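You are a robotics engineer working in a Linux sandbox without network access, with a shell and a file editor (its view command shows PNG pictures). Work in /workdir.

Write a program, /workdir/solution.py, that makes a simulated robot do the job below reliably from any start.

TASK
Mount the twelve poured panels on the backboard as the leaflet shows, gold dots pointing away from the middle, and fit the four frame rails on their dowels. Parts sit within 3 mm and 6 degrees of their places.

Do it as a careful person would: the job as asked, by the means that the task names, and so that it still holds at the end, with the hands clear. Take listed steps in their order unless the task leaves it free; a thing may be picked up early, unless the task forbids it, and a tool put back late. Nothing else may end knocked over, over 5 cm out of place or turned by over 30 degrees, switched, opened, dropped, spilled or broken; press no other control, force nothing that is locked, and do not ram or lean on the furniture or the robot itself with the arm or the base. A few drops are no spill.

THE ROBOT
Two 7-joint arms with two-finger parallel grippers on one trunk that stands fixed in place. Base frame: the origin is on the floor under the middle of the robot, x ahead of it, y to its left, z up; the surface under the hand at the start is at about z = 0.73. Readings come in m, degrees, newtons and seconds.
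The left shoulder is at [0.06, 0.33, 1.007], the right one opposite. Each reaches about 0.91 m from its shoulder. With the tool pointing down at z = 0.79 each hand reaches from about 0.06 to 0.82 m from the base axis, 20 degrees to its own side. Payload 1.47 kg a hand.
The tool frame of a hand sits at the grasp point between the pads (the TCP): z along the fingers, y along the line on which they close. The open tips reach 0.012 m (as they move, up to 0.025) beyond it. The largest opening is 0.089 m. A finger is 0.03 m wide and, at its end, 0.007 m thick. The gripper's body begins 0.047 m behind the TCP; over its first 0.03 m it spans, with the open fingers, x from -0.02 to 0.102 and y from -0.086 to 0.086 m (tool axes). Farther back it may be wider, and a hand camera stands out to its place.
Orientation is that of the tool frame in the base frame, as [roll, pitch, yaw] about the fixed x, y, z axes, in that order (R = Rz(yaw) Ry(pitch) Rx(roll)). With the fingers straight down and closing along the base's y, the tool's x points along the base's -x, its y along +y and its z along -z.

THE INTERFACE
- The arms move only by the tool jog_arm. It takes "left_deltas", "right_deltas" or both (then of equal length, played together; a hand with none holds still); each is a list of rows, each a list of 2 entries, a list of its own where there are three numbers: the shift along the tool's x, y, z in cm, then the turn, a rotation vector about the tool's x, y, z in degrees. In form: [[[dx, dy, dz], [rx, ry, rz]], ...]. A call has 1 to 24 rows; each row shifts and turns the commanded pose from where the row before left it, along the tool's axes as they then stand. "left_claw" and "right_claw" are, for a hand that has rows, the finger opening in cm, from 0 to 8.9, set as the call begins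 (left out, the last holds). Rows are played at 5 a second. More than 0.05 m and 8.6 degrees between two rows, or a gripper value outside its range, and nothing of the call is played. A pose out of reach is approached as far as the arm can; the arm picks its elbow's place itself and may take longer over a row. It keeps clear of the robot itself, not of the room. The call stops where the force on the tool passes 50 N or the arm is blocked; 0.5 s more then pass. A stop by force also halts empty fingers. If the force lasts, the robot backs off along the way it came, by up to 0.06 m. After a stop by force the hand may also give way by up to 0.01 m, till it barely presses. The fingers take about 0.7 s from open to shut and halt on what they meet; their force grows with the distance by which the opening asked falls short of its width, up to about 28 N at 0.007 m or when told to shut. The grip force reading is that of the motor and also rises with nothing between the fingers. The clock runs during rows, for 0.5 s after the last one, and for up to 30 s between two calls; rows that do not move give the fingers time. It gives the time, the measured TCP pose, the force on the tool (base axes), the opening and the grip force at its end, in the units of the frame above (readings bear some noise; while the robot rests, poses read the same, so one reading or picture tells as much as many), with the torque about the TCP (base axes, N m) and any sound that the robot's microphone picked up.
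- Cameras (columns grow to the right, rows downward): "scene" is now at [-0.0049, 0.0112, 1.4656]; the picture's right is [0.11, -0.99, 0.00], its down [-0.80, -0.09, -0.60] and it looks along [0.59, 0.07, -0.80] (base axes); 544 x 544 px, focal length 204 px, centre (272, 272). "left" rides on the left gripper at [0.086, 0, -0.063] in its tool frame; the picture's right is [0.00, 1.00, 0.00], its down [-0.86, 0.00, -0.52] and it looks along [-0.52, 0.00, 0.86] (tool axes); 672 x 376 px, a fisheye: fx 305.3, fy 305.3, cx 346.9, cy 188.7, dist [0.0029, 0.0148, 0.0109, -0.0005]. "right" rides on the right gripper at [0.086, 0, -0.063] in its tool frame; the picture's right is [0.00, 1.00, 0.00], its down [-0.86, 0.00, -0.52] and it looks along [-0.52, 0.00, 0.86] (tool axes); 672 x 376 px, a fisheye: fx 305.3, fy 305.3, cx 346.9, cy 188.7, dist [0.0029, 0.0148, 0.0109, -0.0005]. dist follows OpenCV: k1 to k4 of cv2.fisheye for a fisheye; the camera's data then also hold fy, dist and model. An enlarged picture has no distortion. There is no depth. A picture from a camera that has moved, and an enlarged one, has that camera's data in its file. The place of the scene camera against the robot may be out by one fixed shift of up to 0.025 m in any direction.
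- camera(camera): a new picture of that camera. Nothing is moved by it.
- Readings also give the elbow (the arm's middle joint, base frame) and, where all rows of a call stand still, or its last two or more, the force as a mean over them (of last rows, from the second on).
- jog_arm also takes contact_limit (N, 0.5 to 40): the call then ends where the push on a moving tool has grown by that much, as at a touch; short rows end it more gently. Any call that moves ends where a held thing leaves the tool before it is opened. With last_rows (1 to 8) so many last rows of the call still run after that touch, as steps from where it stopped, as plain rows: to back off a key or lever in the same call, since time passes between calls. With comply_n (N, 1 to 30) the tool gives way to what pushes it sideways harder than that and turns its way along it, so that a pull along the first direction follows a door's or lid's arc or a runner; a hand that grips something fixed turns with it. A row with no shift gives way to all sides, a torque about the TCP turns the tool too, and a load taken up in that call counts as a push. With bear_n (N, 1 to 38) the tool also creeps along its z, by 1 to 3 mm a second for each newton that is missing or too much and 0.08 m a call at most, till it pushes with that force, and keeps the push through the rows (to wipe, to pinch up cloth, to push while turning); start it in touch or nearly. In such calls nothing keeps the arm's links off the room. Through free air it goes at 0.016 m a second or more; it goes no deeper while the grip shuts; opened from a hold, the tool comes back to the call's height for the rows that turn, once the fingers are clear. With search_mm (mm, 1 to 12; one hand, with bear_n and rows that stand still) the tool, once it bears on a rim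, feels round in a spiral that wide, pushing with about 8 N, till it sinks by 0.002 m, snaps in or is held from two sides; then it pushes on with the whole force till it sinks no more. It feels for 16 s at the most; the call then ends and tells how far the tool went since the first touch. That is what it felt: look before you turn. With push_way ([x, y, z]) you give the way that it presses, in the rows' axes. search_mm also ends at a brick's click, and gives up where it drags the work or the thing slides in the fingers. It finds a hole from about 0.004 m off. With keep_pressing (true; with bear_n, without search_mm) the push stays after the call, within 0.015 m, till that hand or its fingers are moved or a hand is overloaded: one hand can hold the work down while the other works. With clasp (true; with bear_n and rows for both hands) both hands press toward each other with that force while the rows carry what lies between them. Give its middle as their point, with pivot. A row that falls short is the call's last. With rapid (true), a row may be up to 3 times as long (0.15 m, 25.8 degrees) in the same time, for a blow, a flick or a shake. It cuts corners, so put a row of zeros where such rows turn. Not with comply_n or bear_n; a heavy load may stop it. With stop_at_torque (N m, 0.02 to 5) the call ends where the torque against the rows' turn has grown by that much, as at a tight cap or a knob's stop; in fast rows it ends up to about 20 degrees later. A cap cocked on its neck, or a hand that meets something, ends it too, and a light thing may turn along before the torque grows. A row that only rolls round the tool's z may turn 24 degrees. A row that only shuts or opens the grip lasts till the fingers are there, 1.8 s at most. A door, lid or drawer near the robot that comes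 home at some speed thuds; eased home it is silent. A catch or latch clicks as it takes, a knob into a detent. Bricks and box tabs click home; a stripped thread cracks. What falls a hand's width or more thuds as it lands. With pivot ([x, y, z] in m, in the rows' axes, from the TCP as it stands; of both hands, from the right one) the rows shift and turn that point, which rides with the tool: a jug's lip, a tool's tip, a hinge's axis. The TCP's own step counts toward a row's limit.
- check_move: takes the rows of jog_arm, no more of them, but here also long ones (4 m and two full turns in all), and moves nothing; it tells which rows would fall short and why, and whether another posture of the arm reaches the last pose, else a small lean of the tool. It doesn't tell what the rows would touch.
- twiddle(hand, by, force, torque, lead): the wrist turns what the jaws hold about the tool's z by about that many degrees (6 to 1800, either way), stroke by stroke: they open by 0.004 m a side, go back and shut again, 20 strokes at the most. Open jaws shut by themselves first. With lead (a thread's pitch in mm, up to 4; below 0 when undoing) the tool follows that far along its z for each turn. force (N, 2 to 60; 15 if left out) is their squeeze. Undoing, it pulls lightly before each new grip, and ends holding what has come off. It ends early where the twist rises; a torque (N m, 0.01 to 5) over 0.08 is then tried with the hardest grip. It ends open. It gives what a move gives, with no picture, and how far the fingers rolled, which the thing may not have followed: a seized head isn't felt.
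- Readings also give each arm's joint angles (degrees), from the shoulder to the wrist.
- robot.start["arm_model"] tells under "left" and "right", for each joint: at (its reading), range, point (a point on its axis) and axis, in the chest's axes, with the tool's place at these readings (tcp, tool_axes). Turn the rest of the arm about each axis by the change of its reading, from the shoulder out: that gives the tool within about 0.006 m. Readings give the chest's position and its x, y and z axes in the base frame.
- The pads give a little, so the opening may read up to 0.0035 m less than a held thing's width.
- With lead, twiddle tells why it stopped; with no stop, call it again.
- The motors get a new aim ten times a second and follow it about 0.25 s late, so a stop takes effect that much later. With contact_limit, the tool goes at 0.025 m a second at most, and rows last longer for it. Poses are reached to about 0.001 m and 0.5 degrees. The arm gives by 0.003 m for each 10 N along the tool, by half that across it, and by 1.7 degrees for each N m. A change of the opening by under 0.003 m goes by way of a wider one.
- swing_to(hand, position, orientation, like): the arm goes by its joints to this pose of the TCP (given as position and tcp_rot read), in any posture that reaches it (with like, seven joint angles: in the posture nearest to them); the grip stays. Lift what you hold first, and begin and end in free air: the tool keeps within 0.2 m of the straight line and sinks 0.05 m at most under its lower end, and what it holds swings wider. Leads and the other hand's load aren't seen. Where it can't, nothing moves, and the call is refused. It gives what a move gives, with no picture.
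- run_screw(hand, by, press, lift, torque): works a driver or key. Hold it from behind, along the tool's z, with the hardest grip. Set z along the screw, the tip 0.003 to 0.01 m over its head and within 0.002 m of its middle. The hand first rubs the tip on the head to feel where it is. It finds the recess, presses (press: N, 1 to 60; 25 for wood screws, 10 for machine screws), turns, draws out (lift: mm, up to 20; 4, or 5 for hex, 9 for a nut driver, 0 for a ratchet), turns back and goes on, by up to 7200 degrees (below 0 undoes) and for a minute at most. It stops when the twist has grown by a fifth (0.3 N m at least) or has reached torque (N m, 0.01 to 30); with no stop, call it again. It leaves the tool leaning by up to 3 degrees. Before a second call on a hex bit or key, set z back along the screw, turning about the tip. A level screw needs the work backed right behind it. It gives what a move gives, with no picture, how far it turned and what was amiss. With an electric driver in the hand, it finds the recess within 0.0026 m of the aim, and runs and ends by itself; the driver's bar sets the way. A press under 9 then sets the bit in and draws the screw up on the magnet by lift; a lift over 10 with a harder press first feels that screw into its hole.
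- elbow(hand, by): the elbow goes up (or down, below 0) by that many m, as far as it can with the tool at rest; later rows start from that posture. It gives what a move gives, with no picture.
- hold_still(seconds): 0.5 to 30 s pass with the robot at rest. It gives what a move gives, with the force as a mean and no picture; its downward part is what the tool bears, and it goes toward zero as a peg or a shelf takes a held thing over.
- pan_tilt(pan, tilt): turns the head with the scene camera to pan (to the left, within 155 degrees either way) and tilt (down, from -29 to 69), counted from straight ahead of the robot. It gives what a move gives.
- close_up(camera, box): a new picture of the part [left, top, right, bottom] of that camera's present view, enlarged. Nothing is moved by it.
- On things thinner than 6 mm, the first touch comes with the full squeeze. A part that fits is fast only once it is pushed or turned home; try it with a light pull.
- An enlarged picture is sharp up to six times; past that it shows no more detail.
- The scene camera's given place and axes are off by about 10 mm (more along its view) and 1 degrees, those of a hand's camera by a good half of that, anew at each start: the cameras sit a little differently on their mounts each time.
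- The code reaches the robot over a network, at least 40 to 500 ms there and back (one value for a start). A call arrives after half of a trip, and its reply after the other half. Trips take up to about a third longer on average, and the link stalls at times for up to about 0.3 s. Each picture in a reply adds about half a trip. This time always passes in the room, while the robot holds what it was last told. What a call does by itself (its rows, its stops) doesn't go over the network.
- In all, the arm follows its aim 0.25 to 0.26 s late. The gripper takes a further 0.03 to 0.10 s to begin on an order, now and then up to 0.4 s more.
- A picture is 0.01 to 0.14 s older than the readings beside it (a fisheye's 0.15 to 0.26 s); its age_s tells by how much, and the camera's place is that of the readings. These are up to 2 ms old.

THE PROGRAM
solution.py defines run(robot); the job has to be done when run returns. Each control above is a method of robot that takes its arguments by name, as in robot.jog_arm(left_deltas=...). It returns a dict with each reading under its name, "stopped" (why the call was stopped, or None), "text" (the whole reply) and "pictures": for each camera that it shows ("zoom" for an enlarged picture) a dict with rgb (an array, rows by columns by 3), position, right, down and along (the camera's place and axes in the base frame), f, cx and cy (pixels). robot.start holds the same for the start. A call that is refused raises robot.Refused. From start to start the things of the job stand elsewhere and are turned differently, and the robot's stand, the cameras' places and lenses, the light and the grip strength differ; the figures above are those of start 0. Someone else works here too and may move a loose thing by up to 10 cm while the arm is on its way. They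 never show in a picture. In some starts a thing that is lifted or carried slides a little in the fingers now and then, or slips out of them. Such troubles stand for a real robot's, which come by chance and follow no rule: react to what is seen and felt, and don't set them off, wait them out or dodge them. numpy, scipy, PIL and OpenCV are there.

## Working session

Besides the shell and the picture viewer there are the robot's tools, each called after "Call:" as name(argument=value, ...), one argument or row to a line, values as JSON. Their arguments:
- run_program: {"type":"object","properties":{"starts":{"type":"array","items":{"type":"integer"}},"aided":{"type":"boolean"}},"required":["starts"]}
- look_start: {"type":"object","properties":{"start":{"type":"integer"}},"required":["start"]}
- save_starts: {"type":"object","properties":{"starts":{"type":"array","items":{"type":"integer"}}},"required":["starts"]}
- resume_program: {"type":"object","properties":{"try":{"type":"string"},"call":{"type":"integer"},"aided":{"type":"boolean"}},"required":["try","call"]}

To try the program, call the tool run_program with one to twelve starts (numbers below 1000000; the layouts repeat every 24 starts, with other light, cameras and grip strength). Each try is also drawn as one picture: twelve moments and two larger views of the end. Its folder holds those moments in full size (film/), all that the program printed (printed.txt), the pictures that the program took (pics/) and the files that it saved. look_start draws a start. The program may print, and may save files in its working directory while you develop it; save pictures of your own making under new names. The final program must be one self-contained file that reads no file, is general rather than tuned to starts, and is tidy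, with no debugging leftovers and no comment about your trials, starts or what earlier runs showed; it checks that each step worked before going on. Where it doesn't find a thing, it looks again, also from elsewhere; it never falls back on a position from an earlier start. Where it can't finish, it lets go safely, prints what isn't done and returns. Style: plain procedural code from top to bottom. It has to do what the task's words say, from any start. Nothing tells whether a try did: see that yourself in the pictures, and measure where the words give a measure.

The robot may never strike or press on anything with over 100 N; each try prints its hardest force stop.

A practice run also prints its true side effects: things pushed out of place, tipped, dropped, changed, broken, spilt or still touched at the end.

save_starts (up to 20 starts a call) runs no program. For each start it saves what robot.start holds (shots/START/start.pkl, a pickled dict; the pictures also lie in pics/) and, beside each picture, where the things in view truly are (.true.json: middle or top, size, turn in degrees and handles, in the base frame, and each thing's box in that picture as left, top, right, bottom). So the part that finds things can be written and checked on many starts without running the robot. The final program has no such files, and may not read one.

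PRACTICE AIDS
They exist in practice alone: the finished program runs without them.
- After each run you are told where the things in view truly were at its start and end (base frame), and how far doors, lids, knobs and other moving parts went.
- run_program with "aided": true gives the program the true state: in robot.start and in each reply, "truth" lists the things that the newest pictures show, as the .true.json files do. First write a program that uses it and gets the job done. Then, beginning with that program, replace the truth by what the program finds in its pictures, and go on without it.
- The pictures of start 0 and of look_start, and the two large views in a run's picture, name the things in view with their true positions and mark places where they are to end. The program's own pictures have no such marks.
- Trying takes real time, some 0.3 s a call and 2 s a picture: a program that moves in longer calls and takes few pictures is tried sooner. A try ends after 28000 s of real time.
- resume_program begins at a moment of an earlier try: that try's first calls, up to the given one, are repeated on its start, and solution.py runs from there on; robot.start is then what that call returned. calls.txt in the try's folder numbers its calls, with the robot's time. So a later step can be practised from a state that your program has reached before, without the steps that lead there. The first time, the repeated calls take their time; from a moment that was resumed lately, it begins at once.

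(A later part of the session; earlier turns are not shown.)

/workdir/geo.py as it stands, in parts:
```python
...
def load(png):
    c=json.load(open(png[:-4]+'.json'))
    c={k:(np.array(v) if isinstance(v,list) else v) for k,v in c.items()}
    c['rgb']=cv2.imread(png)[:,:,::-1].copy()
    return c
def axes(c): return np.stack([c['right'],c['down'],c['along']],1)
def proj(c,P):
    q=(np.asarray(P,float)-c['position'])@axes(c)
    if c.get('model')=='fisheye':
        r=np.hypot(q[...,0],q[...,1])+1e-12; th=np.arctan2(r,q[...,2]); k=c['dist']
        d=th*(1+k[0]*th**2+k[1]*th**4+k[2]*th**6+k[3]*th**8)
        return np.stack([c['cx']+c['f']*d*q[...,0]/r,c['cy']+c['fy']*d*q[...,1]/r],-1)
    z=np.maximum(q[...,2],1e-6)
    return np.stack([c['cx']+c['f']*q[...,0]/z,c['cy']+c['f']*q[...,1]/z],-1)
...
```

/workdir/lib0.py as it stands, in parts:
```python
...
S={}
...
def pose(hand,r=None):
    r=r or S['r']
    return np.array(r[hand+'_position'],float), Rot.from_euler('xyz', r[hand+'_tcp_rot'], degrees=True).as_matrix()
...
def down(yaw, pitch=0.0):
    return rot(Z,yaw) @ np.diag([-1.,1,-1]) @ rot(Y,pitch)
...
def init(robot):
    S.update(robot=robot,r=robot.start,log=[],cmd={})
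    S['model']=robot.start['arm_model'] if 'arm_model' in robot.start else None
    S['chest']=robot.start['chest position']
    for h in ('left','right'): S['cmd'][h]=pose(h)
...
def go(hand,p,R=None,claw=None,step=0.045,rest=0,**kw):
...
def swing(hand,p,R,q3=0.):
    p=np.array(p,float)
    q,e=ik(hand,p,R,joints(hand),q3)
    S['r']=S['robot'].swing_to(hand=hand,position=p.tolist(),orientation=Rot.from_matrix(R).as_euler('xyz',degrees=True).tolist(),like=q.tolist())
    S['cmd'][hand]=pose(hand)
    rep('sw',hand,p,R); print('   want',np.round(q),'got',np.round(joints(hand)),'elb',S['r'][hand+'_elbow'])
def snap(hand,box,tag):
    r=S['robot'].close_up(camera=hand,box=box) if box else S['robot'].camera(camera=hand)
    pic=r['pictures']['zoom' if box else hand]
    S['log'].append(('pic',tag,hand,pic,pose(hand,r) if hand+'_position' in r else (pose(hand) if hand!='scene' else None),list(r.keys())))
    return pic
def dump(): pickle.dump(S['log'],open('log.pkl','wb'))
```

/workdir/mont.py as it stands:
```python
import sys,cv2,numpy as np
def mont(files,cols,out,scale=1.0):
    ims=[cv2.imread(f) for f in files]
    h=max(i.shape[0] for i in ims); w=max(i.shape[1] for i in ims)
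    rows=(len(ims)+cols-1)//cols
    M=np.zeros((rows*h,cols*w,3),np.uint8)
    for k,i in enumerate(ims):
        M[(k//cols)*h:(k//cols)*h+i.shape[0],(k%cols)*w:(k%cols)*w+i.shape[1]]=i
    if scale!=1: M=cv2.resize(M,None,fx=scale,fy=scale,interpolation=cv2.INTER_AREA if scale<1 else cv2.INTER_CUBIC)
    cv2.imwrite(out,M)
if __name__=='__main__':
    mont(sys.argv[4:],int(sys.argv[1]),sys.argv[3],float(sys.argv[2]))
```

View /workdir/v/m.png

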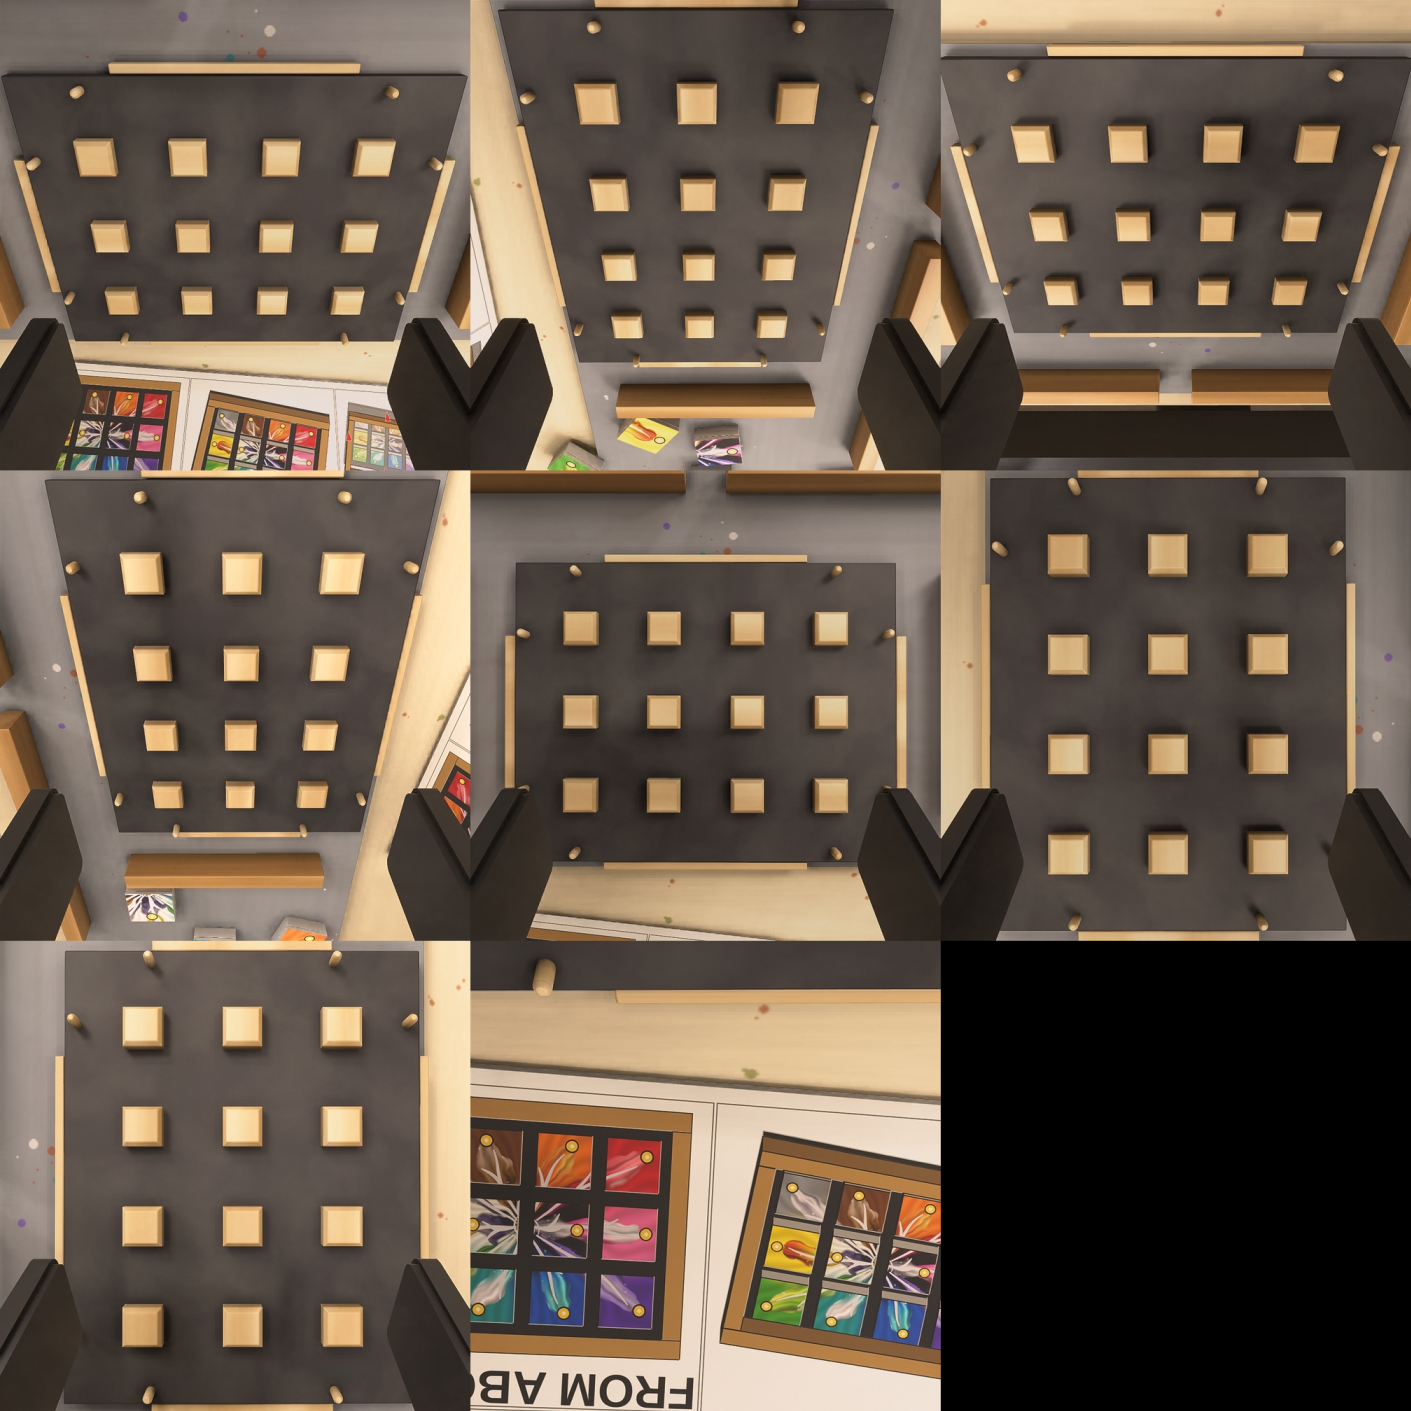

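```bash
cd /workdir; cat > cal_off.py <<'E'
from geo import *
from scipy.optimize import least_squares
from scipy.spatial.transform import Rotation as Rot
log=pickle.load(open('runs/005_start0/log.pkl','rb'))
pics=[l for l in log if l[0]=='pic' and l[1]=='cal']
print(pics[0][5], {k:v for k,v in pics[0][3].items() if k!='rgb'})
for l in pics:
    c=l[3];p,R=l[4]
    print(l[2],np.round(R.T@(c['position']-p)*1000,2),np.round(Rot.from_matrix(R.T@axes(c)).as_euler('xyz',degrees=True),2),c['f'],c['cx'],c['cy'])
def blobs(c):
    im=cv2.resize(c['rgb'],None,fx=3,fy=3,interpolation=cv2.INTER_CUBIC).astype(float)
    m=((im[...,0]-im[...,2])>38).astype(np.uint8)
    out=[]
    for k in cv2.findContours(m,cv2.RETR_LIST,cv2.CHAIN_APPROX_NONE)[0]:
        if cv2.contourArea(k)>400:
            k=(k[:,0].astype(np.float32)+.5)/3-.5
            M=cv2.moments(k); out.append((np.array([M['m10'],M['m01']])/M['m00'],k))
    return out
def cam(c,e):
    A=axes(c); A2=A@Rot.from_rotvec(e[3:]).as_matrix()
    return dict(c,position=c['position']+A@e[:3],right=A2[:,0],down=A2[:,1],along=A2[:,2])
obs=[]
for l in pics:
    c=l[3]; bl=blobs(c)
    for i in (-1,0,1):
        for j in (-1.5,-.5,.5,1.5):
            uv=proj(c,[0.493+i*.062,0.049+j*.062,0.756])
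            b=min(bl,key=lambda b:np.linalg.norm(b[0]-uv))
            if np.linalg.norm(b[0]-uv)<25: obs.append((l[2],c,i,j,b))
print(len(obs))
dirs=np.array([[np.cos(a),np.sin(a)] for a in np.arange(16)*np.pi/8])
def res(x):
    e={'left':x[:6],'right':x[6:12]}; bx,by,bz,yaw,pitch,w,h1,w2,h2,grow=x[12:]
    Rz=Rot.from_rotvec([0,0,yaw]).as_matrix()
    V=np.array([[a*ww/2,b*ww/2,z] for a in(-1,1) for b in(-1,1) for ww,z in((w,0),(w,h1),(w2,h2))])
    out=[]
    for h,c,i,j,b in obs:
        uv=proj(cam(c,e[h]),(V+[i*pitch,j*pitch,0])@Rz.T+[bx,by,bz])
        out.append((uv@dirs.T).max(0)+grow-(b[1]@dirs.T).max(0))
    return np.concatenate(out)
x0=np.r_[np.zeros(12),.493,.049,.752,0,.062,.025,.006,.02,.009,0]
r=least_squares(res,x0,loss='soft_l1',f_scale=.5,x_scale=np.r_[[.001]*21,.3])
x=r.x; print('rms',np.sqrt(np.mean(r.fun**2)),np.median(abs(r.fun)))
print('L',x[:3]*1000,np.degrees(x[3:6]));print('R',x[6:9]*1000,np.degrees(x[9:12]));print(np.round(x[12:],5))
print(np.round(r.fun.reshape(-1,12,16).mean(1)[:,[0,4,8,12]],2) if len(obs)%12==0 else '')
pickle.dump(x,open('cal0.pkl','wb'))
E
python3 cal_off.py; python3 - <<'E'
import cv2,numpy as np
a=cv2.imread('/workdir/runs/005_start0/pics/006_zoom.png')[90:290,60:320]
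b=cv2.imread('/workdir/runs/005_start0/pics/082_left.png')
c=cv2.imread('/workdir/runs/004_start0/pics/008_zoom.png')[0:200,0:260]
cv2.imwrite('/workdir/v/m.png',np.vstack([np.hstack([cv2.resize(a,(672,516),interpolation=cv2.INTER_CUBIC),cv2.resize(c,(672,516),interpolation=cv2.INTER_CUBIC)]),np.hstack([b,cv2.imread('/workdir/runs/005_start0/pics/079_left.png')])]))
E
```

```text
['stopped', 'text', '1.88 times; it has an f, cx and cy of its own', 'pictures'] {'position': array([0.3328, 0.0503, 1.0188]), 'right': array([ 0.001 ,  1.    , -0.0028]), 'down': array([8.56e-01, 6.00e-04, 5.17e-01]), 'along': array([ 0.517, -0.003, -0.856]), 'f': 574.6, 'cx': 335.6, 'cy': 335.1, 'age_s': 0.209}
left [ 87.4   -0.21 -63.6 ] [-3.113e+01 -6.000e-02  9.006e+01] 574.6 335.6 335.1
left [ 86.51   1.26 -63.55] [-3.113e+01  1.000e-02  9.001e+01] 574.6 335.6 335.1
left [ 85.09   0.2  -63.55] [-3.121e+01  9.000e-02  9.003e+01] 574.6 335.6 335.1
left [ 86.    -0.99 -63.7 ] [-3.121e+01 -2.000e-02  9.003e+01] 574.6 335.6 335.1
left [ 87.59   0.19 -62.87] [-3.110e+01 -5.000e-02  9.001e+01] 574.6 335.6 335.1
left [ 86.55   1.34 -63.55] [-3.108e+01 -4.000e-02  8.999e+01] 574.6 335.6 335.1
left [ 86.3   -1.19 -63.36] [-3.124e+01  2.000e-02  9.001e+01] 574.6 335.6 335.1
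right [ 85.99   0.29 -63.85] [-31.06  -0.12  90.06] 574.6 335.6 335.1
right [ 86.    -0.58 -63.7 ] [-31.03   0.    90.02] 574.6 335.6 335.1
right [ 86.61  -0.15 -63.75] [-31.2    0.11  90.02] 574.6 335.6 335.1
right [ 86.29   0.31 -63.75] [-31.2   -0.    90.03] 574.6 335.6 335.1
right [ 86.16  -0.17 -63.63] [-3.102e+01  2.000e-02  9.002e+01] 574.6 335.6 335.1
right [ 86.51   0.41 -63.4 ] [-3.120e+01  1.000e-02  9.004e+01] 574.6 335.6 335.1
156
rms 1.3210271844777766 1.0164998469962185
L [-0.50264926  0.81434785 -8.81098853] [0.06504787 0.15410744 0.08700934]
R [-0.45254988  2.18672365 -4.65676323] [0.2818654  0.24271353 0.86996858]
[ 0.49438  0.04964  0.75534 -0.00206  0.06503  0.02499  0.00381  0.0207
  0.00671  0.66253]
[[ 0.47  0.58 -0.88 -2.98]
 [-1.63  0.4   1.3  -0.05]
 [-0.29 -1.55 -0.02  1.13]
 [ 0.66 -1.19 -1.38 -1.57]
 [-0.53  0.38  0.04 -0.84]
 [-1.76 -0.38  0.9  -0.72]
 [ 0.51 -1.93 -2.22  0.24]
 [ 0.07 -1.07  0.54  0.31]
 [ 2.02  0.34 -1.73  0.9 ]
 [ 0.73  2.1  -0.39 -0.71]
 [-1.51  0.11  1.94 -1.4 ]
 [ 1.67 -0.61 -1.84  0.29]
 [-2.15  0.18  2.11 -0.43]]
```

View /workdir/v/m.png

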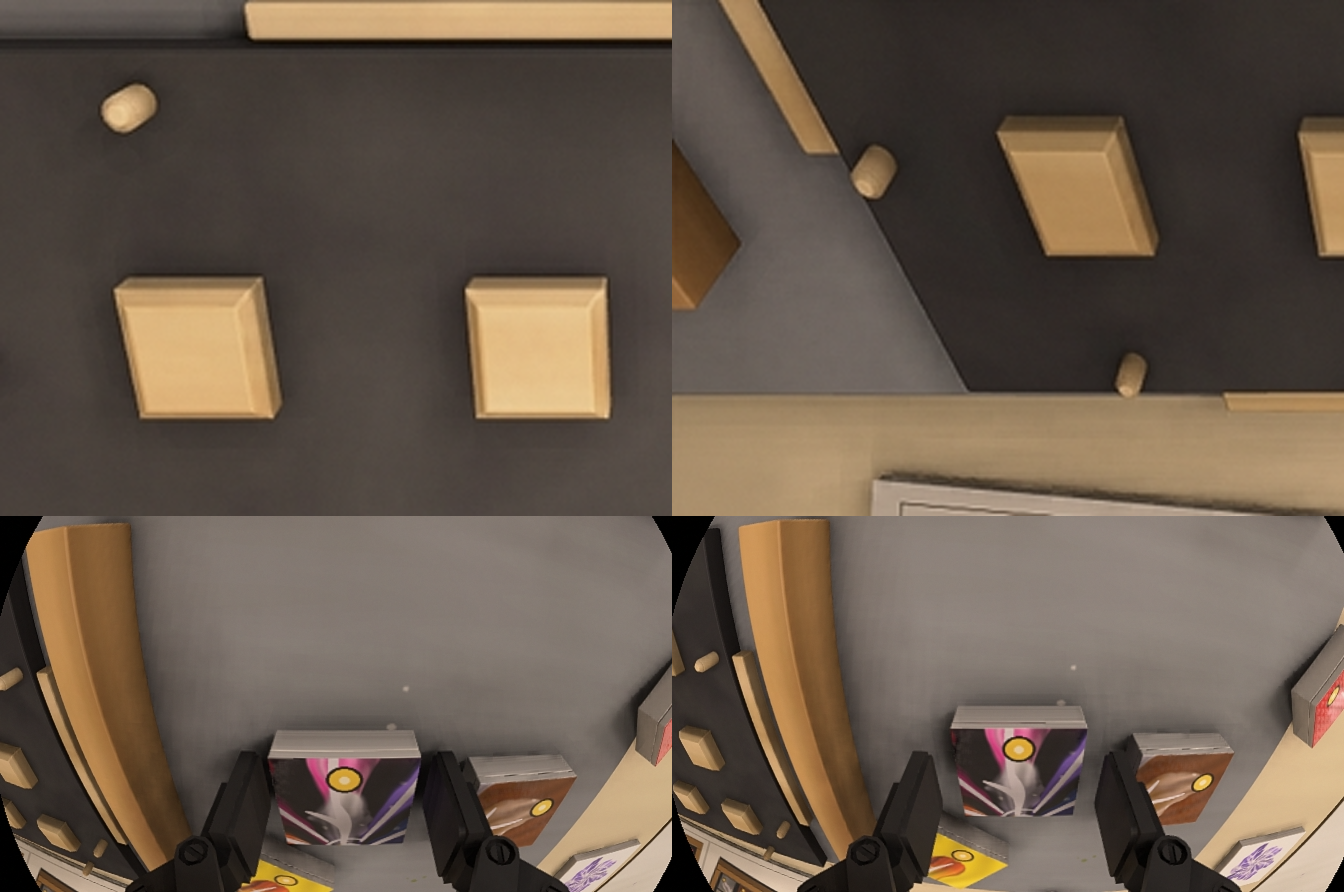

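```bash
cd /workdir; cat > cal_off2.py <<'E'
exec(open('cal_off.py').read().split('def res(x)')[0].replace('print(','(lambda *a:0)('))
idx={id(l[3]):k for k,l in enumerate(pics)}
def sil(c,i,j,B,Rz,pitch,V,grow): 
    uv=proj(c,(V+[i*pitch,j*pitch,0])@Rz.T+B); return (uv@dirs.T).max(0)+grow
def verts(w,h1,w2,h2): return np.array([[a*ww/2,b*ww/2,z] for a in(-1,1) for b in(-1,1) for ww,z in((w,0),(w,h1),(w2,h2))])
sup=[(b[1]@dirs.T).max(0) for *_,b in obs]
def res(x):
    w,h1,w2,h2,grow,fs=x[:6]; E=x[6:].reshape(-1,6); V=verts(w,h1,w2,h2)
    cs=[cam(dict(l[3],f=l[3]['f']*fs),E[k]) for k,l in enumerate(pics)]
    return np.concatenate([sil(cs[idx[id(c)]],i,j,[.494,.0496,.755],np.eye(3),.065,V,grow)-s for (h,c,i,j,b),s in zip(obs,sup)])
x0=np.r_[.025,.004,.02,.007,0,1,np.zeros(6*len(pics))]
r=least_squares(res,x0,loss='soft_l1',f_scale=.5,x_scale=np.r_[[.001]*4,.3,.003,[.001]*6*len(pics)])
print('rms',np.sqrt(np.mean(r.fun**2)),np.median(abs(r.fun)),r.x[:6])
E=r.x[6:].reshape(-1,6)
for k,l in enumerate(pics):
    A=axes(l[3]); print(l[2][0],'cam',np.round(E[k,:3]*1000,1),np.round(np.degrees(E[k,3:]),2),'base',np.round(A@E[k,:3]*1000,1),np.round(A@np.degrees(E[k,3:]),2))
def model(kind):
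    def res(x):
        w,h1,w2,h2,grow,pitch,bx,by,bz,yaw=x[:10]; V=verts(w,h1,w2,h2); Rz=Rot.from_rotvec([0,0,yaw]).as_matrix()
        cs=[]
        for l in pics:
            o=10+(12 if l[2]=='right' else 0); e=x[o:o+12]; c=l[3]
            if 'tcp' in kind:
                p,R=l[4]; A=R@Rot.from_euler('xyz',[-31.13,0,90],degrees=True).as_matrix()
                c=dict(c,position=p+R@[.086,0,-.063],right=A[:,0],down=A[:,1],along=A[:,2])
            c=cam(c,e[:6])
            if 'P' in kind: c['position']=c['position']+(e[6:9] if l[2]=='right' else 0)
            if 'R' in kind:
                Q=Rot.from_rotvec(e[9:12]).as_matrix()
                for k in('right','down','along'): c[k]=Q@c[k]
            if 'F' in kind: c['f']=c['f']*(1+e[9]*3)
            cs.append(c)
        return np.concatenate([sil(cs[idx[id(c)]],i,j,[bx,by,bz],Rz,pitch,V,grow)-s for (h,c,i,j,b),s in zip(obs,sup)]+[x[10:]*10])
    x0=np.r_[.025,.004,.02,.007,0,.065,.494,.0496,.755,0,np.zeros(24)]
    r=least_squares(res,x0,loss='soft_l1',f_scale=.5,x_scale=np.r_[[.001]*4,.3,[.001]*29])
    print(kind,'rms',np.sqrt(np.mean(r.fun**2)).round(3),np.round(r.x[:10],4)); print(np.round(r.x[10:].reshape(2,12)*np.tile([1000]*3+[57.3]*3,2),2))
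np.set_printoptions(suppress=True,linewidth=150)
for k in ('P','PR','PF','tcp','tcpP','tcpPR'): model(k)
E
python3 cal_off2.py
```

```text
rms 0.6797935331926239 0.3124548282922497 [0.02469306 0.00361576 0.02257686 0.00534138 1.02626243 0.99181083]
l cam [-0.1  2.9 -5.9] [ 0.43  0.14 -0.02] base [-0.5 -0.   6.6] [0.11 0.43 0.09]
l cam [-0.2  1.9 -5.9] [ 0.29  0.05 -0.05] base [ 0.2 -1.4  6. ] [-0.29  0.02  0.07]
l cam [-0.4  1.8 -6.1] [ 0.38  0.14 -0.02] base [1.6 0.4 6.2] [-0.11 -0.38  0.09]
l cam [-0.1  2.1 -5.7] [0.37 0.12 0.02] base [-0.1  1.1  6. ] [ 0.37 -0.12  0.04]
l cam [ 0.1  2.1 -5.8] [ 0.3   0.02 -0.02] base [2.1 0.1 5.8] [0.02 0.3  0.02]
l cam [-0.2  2.2 -5.3] [ 0.33  0.05 -0.02] base [0.2 2.2 5.3] [-0.33  0.05  0.02]
l cam [ 0.2  2.2 -5.3] [ 0.45  0.03 -0.04] base [ 0.2 -2.2  5.3] [ 0.45 -0.03  0.04]
r cam [-0.5  2.3 -3.1] [0.49 0.23 0.72] base [ 0.3 -0.5  3.9] [ 0.57  0.49 -0.5 ]
r cam [ 1.4  2.5 -2.4] [0.4  0.18 0.69] base [-1.3  0.9  3.3] [-0.4   0.51 -0.5 ]
r cam [ 0.2  3.7 -1.8] [0.37 0.19 0.74] base [-2.2 -0.2  3.4] [-0.55 -0.37 -0.53]
r cam [-1.2  3.3 -2.6] [0.46 0.16 0.72] base [-1.2 -1.4  3.9] [ 0.46 -0.51 -0.53]
r cam [ 0.8  2.8 -1.7] [0.44 0.24 0.72] base [-0.8  2.8  1.7] [-0.44  0.24 -0.72]
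r cam [-1.6  3.  -1.8] [0.43 0.19 0.72] base [-1.6 -3.   1.8] [ 0.43 -0.19 -0.72]
P rms 0.722 [ 0.0244  0.0036  0.0224  0.0052  0.8803  0.0638  0.4936  0.0494  0.7549 -0.0031]
[[-0.03  1.8  -2.56  0.31  0.06  0.16 -0.    0.   -0.   -0.   -0.   -0.  ]
 [-0.59  2.6   0.92  0.38  0.27  0.91 -1.58 -0.34 -0.03  0.    0.    0.  ]]
PR rms 0.701 [ 0.0243  0.0036  0.0222  0.0053  0.8984  0.0638  0.4941  0.0494  0.7548 -0.0033]
[[ 0.37  1.89 -2.29  0.33 -0.04  0.23 -0.    0.   -0.   -0.01 -0.1   0.08]
 [ 0.    2.64  1.14  0.39  0.13  0.98 -1.21 -0.31 -0.09 -0.02 -0.02  0.08]]
PF rms 0.718 [ 0.0244  0.0036  0.0224  0.0053  0.942   0.0641  0.4936  0.0494  0.7549 -0.0032]
[[-0.03  1.96 -1.81  0.34  0.06  0.16 -0.    0.   -0.   -0.14 -0.   -0.  ]
 [-0.58  2.75  1.31  0.41  0.27  0.92 -1.58 -0.33 -0.02 -0.12  0.    0.  ]]
tcp rms 0.754 [ 0.0243  0.0037  0.021   0.006   0.8561  0.0636  0.4949  0.05    0.7542 -0.    ]
[[-0.25  2.03 -1.66  0.37  0.12 -0.01  0.   -0.   -0.    0.   -0.    0.  ]
 [-0.05  2.83  1.76  0.47  0.16  0.75  0.    0.    0.    0.    0.    0.  ]]
tcpP rms 0.737 [ 0.0243  0.0036  0.0223  0.0052  0.8547  0.0636  0.4949  0.0499  0.7541 -0.001 ]
[[-0.12  2.1  -1.35  0.39  0.09  0.05 -0.   -0.    0.    0.    0.   -0.  ]
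 [-0.02  2.65  1.79  0.42  0.16  0.8  -0.06 -0.18 -0.31  0.    0.    0.  ]]
tcpPR rms 0.717 [ 0.0243  0.0036  0.0226  0.005   0.8603  0.0636  0.4949  0.0497  0.7541 -0.0007]
[[-0.13  2.13 -1.3   0.39  0.09  0.03  0.   -0.   -0.   -0.04  0.    0.  ]
 [-0.25  2.64  1.84  0.42  0.21  0.77  0.41  0.22 -0.29 -0.12  0.1  -0.03]]
```

```bash
cd /workdir; cat >> lib0.py <<'E'
def truth(name,cam='scene'):
    r=S['robot'].camera(camera=cam)
    t=r['truth']; t=t['things'] if isinstance(t,dict) and 'things' in t else t
    for x in t:
        if name in x['name']: print('   TRUE',x['name'][:6],x['centre'],x['yaw'],x['tilt'],x['foot_top_z'])
def fine(hand,p,R=None,**kw):
    p=np.array(p,float); go(hand,p,R,rest=2,**kw); R=S['cmd'][hand][1]
    p1,R1=pose(hand); go(hand,p+(p-p1),R@R1.T@R,rest=2)
    print('    off',np.round((pose(hand)[0]-p)*1000,1))
E
cat > ex3.py <<'E'
def run(robot):
    init(robot)
    try:
        swing('right',[0.42,-0.12,1.0],down(90,-50))
        swing('left',[0.475,0.338,0.85],down(187))
        go('left',[0.475,0.338,0.80],claw=6.4,rest=2)
        fine('left',[0.475,0.338,0.7675])
        go('left',S['cmd']['left'][0],claw=0,rest=5)
        go('left',[0.475,0.338,0.9])
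        snap('left',[247,190,447,376],'held')
        R=np.array([[0,-1,0],[0,0,-1],[1,0,0.]])
        go('left',[0.42,0.08,0.94],R)
        snap('right',[277,119,417,259],'under')
        go('left',[0.495,0.082,0.85],down(90))
        fine('left',[0.495,0.082,0.795])
        snap('left',[247,190,447,376],'held')
        p=S['cmd']['left'][0]
        for k in range(1,11):
            go('left',p-[0,0,0.006+0.0015*k],rest=3)
        truth('black','left')
        go('left',S['cmd']['left'][0],claw=5.6,rest=4)
        go('left',[0.495,0.082,0.83])
        truth('black','left')
        go('left',[0.48,0.25,0.85],down(180),claw=4)
        fine('left',[0.48,0.25,0.780])
        go('left',S['cmd']['left'][0],claw=0,rest=5)
        go('left',[0.48,0.25,0.95])
        snap('left',None,'held')
        R=np.array([[1,0,0],[0,0,-1],[0,1,0.]])
        go('left',[0.42,0.08,0.94],R)
        snap('right',[207,49,487,329],'under')
        go('left',[0.36,0.06,0.94],R)
        snap('right',[307,149,387,229],'under')
        go('left',[0.495,0.19,0.87],down(180))
        fine('left',[0.495,0.19,0.812])
        snap('left',None,'held')
        p=S['cmd']['left'][0]
        for k in range(1,13):
            go('left',p-[0,0,0.006+0.0015*k],rest=3)
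        go('left',S['cmd']['left'][0],claw=2.4,rest=4)
        go('left',[0.495,0.19,0.87])
        truth('short','left')
    finally: dump()
E
cat lib0.py ex3.py > solution.py
```

```text
(no output)
```

Call:
run_program(
  starts=[0],
  aided=true,
)

```text
start 0: the program ran to its end; ended at 94 s after 57 calls; force stops 0; side effects: none; picture: runs/006_start0/film.png
truly, at the start (base frame, m): purple poured panel middle [0.318, -0.347, 0.749], turned 146.0 degrees; blue poured panel middle [0.314, 0.429, 0.749], turned -174.0 degrees; teal poured panel middle [0.465, -0.3, 0.749], turned -94.0 degrees; green poured panel middle [0.648, 0.385, 0.744], turned -126.0 degrees; pink poured panel middle [0.597, -0.372, 0.749], turned -142.0 degrees; black poured panel middle [0.475, 0.338, 0.749], turned 7.0 degrees; white poured panel middle [0.398, -0.211, 0.749], turned -90.0 degrees; yellow poured panel middle [0.553, 0.306, 0.749], turned 146.0 degrees; red poured panel middle [0.417, 0.5, 0.747], turned 52.0 degrees; orange poured panel middle [0.567, -0.282, 0.749], turned 161.0 degrees; brown poured panel middle [0.481, 0.413, 0.749], turned -175.0 degrees; grey poured panel middle [0.496, -0.399, 0.747], turned 52.0 degrees; long frame rail middle [0.31, 0.215, 0.755], turned -90.0 degrees; long frame rail middle [0.31, -0.115, 0.755], turned -90.0 degrees; short frame rail middle [0.48, 0.25, 0.755], turned 0.0 degrees; short frame rail middle [0.48, -0.15, 0.755], turned 0.0 degrees
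truly, at the end (base frame, m): purple poured panel middle [0.318, -0.347, 0.749], turned 146.0 degrees; blue poured panel middle [0.314, 0.429, 0.749], turned -174.0 degrees; teal poured panel middle [0.465, -0.3, 0.749], turned -94.0 degrees; green poured panel middle [0.648, 0.385, 0.744], turned -126.0 degrees; pink poured panel middle [0.597, -0.372, 0.749], turned -142.0 degrees; black poured panel middle [0.496, 0.081, 0.759], turned -90.0 degrees; white poured panel middle [0.398, -0.211, 0.749], turned -90.0 degrees; yellow poured panel middle [0.553, 0.306, 0.749], turned 146.0 degrees; red poured panel middle [0.417, 0.5, 0.747], turned 52.0 degrees; orange poured panel middle [0.567, -0.282, 0.749], turned 161.0 degrees; brown poured panel middle [0.481, 0.413, 0.749], turned -175.0 degrees; grey poured panel middle [0.496, -0.399, 0.747], turned 52.0 degrees; long frame rail middle [0.31, 0.215, 0.755], turned -90.0 degrees; long frame rail middle [0.31, -0.115, 0.755], turned -90.0 degrees; short frame rail middle [0.495, 0.19, 0.765], turned 0.0 degrees; short frame rail middle [0.48, -0.15, 0.755], turned 0.0 degrees
, -0.1, -0.2] w 0.0499 
go l 40.8 e [-1.2 -0.5  0.8] [-0.1  0.1 -0.2] F [-1.9, -0.2, 0.5] w 0.0499 
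go l 42.3 e [-0.9 -0.3  0.8] [-0.  -0.  -0.2] F [-3.7, 0.3, 0.7] w 0.0499 
go l 43.9 e [-1.  -0.4  2.2] [ 0.1 -0.2 -0.1] F [-3.5, 1.0, 3.3] w 0.0499 
   TRUE black  [0.496, 0.081, 0.759] -90.0 0 [0.751, 0.767]
go l 46.9 e [-1.1 -0.3  2.2] [ 0.1 -0.2 -0.2] F [0.6, -0.2, 0.2] w 0.0559 
go l 48.0 e [-1.8  0.1  0.6] [-0.  -0.3 -0.2] F [-0.4, -0.4, 0.1] w 0.0559 
   TRUE black  [0.496, 0.081, 0.759] -90.0 0 [0.751, 0.767]
go l 51.6 e [-2.5  1.5 -0.2] [-0.2 -0.4 -0.3] F [-0.8, -0.2, 1.4] w 0.0394 
go l 53.1 e [-2.2 -1.   0.5] [-0.1 -0.4 -0.4] F [0.3, -0.5, 0.3] w 0.0394 
go l 54.5 e [-1.9 -1.1 -0. ] [-0.3 -0.3 -0.3] F [-1.2, 0.8, -0.2] w 0.0394 
    off [ 0.3 -0.1 -0.5]
go l 56.8 e [-1.9 -1.  -0.1] [-0.3 -0.3 -0.3] F [0.1, -0.6, 0.1] w 0.0183 
go l 58.5 e [-3.1 -0.4  1.7] [-0.2 -0.3 -0.3] F [-0.3, 0.3, -0.3] w 0.0183 
go l 62.0 e [-1.8  0.8  1. ] [-0.  -0.3 -0.1] F [-0.2, -1.0, -0.9] w 0.0183 
go l 63.8 e [-3.  -0.4 -1.5] [ 0.  -0.2  0.1] F [0.1, 0.3, -1.1] w 0.0183 
go l 67.4 e [-0.9 -0.8  0.6] [-0.3 -0.1 -0.1] F [0.2, -0.3, 0.0] w 0.0183 
go l 69.0 e [-1.6  0.  -0.5] [-0.2 -0.2 -0.2] F [-0.2, -0.1, 0.5] w 0.0183 
go l 70.3 e [-1.  -0.1  0.2] [-0.4 -0.4 -0.4] F [-0.1, 0.5, -0.7] w 0.0183 
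    off [ 0.6 -0.1  0.7]
go l 72.2 e [-0.9 -0.1 -0.3] [ 0.1 -0.2 -0.3] F [0.2, -0.5, 0.1] w 0.0183 
go l 73.8 e [-0.7  0.3  0.7] [ 0.1 -0.2 -0.3] F [0.2, -0.3, -0.9] w 0.0183 
go l 75.3 e [-0.4 -0.2  0.7] [ 0.1 -0.2 -0.3] F [0.5, -0.3, -0.7] w 0.0183 
go l 76.9 e [-0.6 -0.3  0.3] [ 0.1 -0.2 -0.3] F [0.2, 0.4, -0.1] w 0.0183 
go l 78.4 e [-0.4 -0.1  0.8] [ 0.1 -0.2 -0.3] F [1.3, -0.9, -0.8] w 0.0183 
go l 80.0 e [-0.5 -0.1  0.9] [ 0.1 -0.2 -0.3] F [0.0, -0.1, -0.6] w 0.0183 
go l 81.5 e [-0.9 -0.3  1. ] [ 0.1 -0.3 -0.3] F [1.4, -0.5, 0.0] w 0.0183 
go l 83.1 e [-1.1  0.   1.2] [-0.1 -0.2 -0.2] F [1.0, -0.4, -0.9] w 0.0183 
go l 84.7 e [-1.  -0.2  0.6] [-0.1 -0.3 -0.3] F [0.8, -0.3, -0.9] w 0.0183 
go l 86.2 e [-0.7  0.   1.9] [-0.2 -0.2 -0.2] F [1.0, -2.4, 2.1] w 0.0183 
go l 87.8 e [-0.7  0.   3.4] [-0.1 -0.2 -0.2] F [-0.6, 0.0, 4.4] w 0.0183 
go l 89.3 e [-0.7  0.   4.9] [-0.1 -0.2 -0.2] F [-1.8, -0.1, 8.7] w 0.0183 
go l 92.1 e [-0.7  0.   5. ] [-0.1 -0.2 -0.2] F [-0.4, 0.2, 0.4] w 0.0239 
go l 93.4 e [-2.3  0.  -1.5] [-0.1 -0.3 -0.2] F [-1.0, 0.1, -0.3] w 0.0239 
   TRUE short  [0.495, 0.19, 0.765] 0.0 0 [0.751, 0.779]
   TRUE short  [0.48, -0.15, 0.755] 0.0 0 [0.741, 0.769]
```

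```bash
cd /workdir; head -30 runs/006_start0/printed.txt; ls runs/006_start0/pics | grep -v json | tr '\n' ' '; python3 mont.py 3 0.7 v/m.png $(ls runs/006_start0/pics/*.png | grep -v 000_)
```

```text
sw r 5.0 e [-0.2 -0.3 -0.1] [-0.2 -0.1  0.1] F [-0.5, -0.1, 0.5] w 0.0886 
   want [  8. -17.  -0. 140.  58.  64.  67.] got [ 10. -17.  -2. 140.  57.  64.  68.] elb [0.0212, -0.338, 1.302]
sw l 8.8 e [0.  0.1 0. ] [0.1 0.2 0.1] F [-0.1, 0.6, 0.2] w 0.0887 
   want [ -1.   0.  -0. 138.  -0.  42.   6.] got [ 12.   0. -13. 138.   0.  42.   6.] elb [0.1123, 0.3321, 1.3023]
go l 10.3 e [-0.2  0.7  0.2] [ 0.  -0.  -0.1] F [-0.5, -0.6, 0.0] w 0.0639 
go l 11.7 e [ 0.6 -0.6  1.4] [ 0.  -0.  -0.1] F [0.4, 0.7, 0.0] w 0.0639 
go l 13.1 e [ 0.  -1.3  0.8] [-0.  -0.  -0.2] F [-0.2, -0.8, 0.0] w 0.0639 
    off [-0.6 -0.7 -0.6]
go l 15.4 e [ 0.  -1.3  0.8] [-0.  -0.  -0.2] F [-0.3, 0.2, 0.5] w 0.0499 
go l 16.9 e [ 0.4 -0.4 -0.1] [-0.  -0.  -0.2] F [-0.2, 0.6, -0.6] w 0.0499 
go l 21.3 e [-1.9  0.1  0.8] [-0.1 -0.3  0. ] F [0.2, -0.5, -0.4] w 0.0499 
go l 25.0 e [-0.6 -0.2  0.7] [-0.2 -0.1 -0.3] F [0.1, -0.2, 0.2] w 0.0499 
go l 26.5 e [-2.3 -0.3 -0.7] [-0.  -0.3 -0.3] F [-0.2, 0.2, -0.2] w 0.0499 
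go l 27.9 e [-1.8 -0.3 -1.1] [-0.1 -0.1 -0.1] F [0.2, -0.5, 0.5] w 0.0499 
    off [ 0.5  0.  -0.4]
go l 29.9 e [-1.2 -0.8 -1.2] [-0.1 -0.1 -0.1] F [0.7, -0.7, -0.3] w 0.0499 
go l 31.4 e [-1.2 -1.  -0.8] [-0.1 -0.1 -0.1] F [-0.3, 0.4, 0.4] w 0.0499 
go l 33.0 e [-0.9 -0.8 -0.1] [-0.1 -0.1 -0.1] F [0.2, 0.1, -0.8] w 0.0499 
go l 34.5 e [-1.5 -0.   0.4] [-0.1 -0.  -0.1] F [0.0, -0.5, 2.4] w 0.0499 
go l 36.1 e [-1.7 -0.2  0.8] [-0.  -0.  -0.1] F [-1.3, 0.5, 1.7] w 0.0499 
go l 37.6 e [-1.4 -0.4  0.2] [-0.1 -0.  -0.2] F [-2.6, 0.2, 0.1] w 0.0499 
go l 39.2 e [-1.4 -0.3  0.5] [-0.1 -0.1 -0.1] F [-1.0, -0.1, -0.2] w 0.0499 
go l 40.8 e [-1.2 -0.5  0.8] [-0.1  0.1 -0.2] F [-1.9, -0.2, 0.5] w 0.0499 
go l 42.3 e [-0.9 -0.3  0.8] [-0.  -0.  -0.2] F [-3.7, 0.3, 0.7] w 0.0499 
go l 43.9 e [-1.  -0.4  2.2] [ 0.1 -0.2 -0.1] F [-3.5, 1.0, 3.3] w 0.0499 
   TRUE black  [0.496, 0.081, 0.759] -90.0 0 [0.751, 0.767]
go l 46.9 e [-1.1 -0.3  2.2] [ 0.1 -0.2 -0.2] F [0.6, -0.2, 0.2] w 0.0559 
go l 48.0 e [-1.8  0.1  0.6] [-0.  -0.3 -0.2] F [-0.4, -0.4, 0.1] w 0.0559 
   TRUE black  [0.496, 0.081, 0.759] -90.0 0 [0.751, 0.767]
go l 51.6 e [-2.5  1.5 -0.2] [-0.2 -0.4 -0.3] F [-0.8, -0.2, 1.4] w 0.0394 
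000_left.png 000_right.png 000_scene.png 011_zoom.png 013_zoom.png 018_zoom.png 032_left.png 035_left.png 043_left.png 046_zoom.png 048_zoom.png 053_left.png 072_left.png 
```

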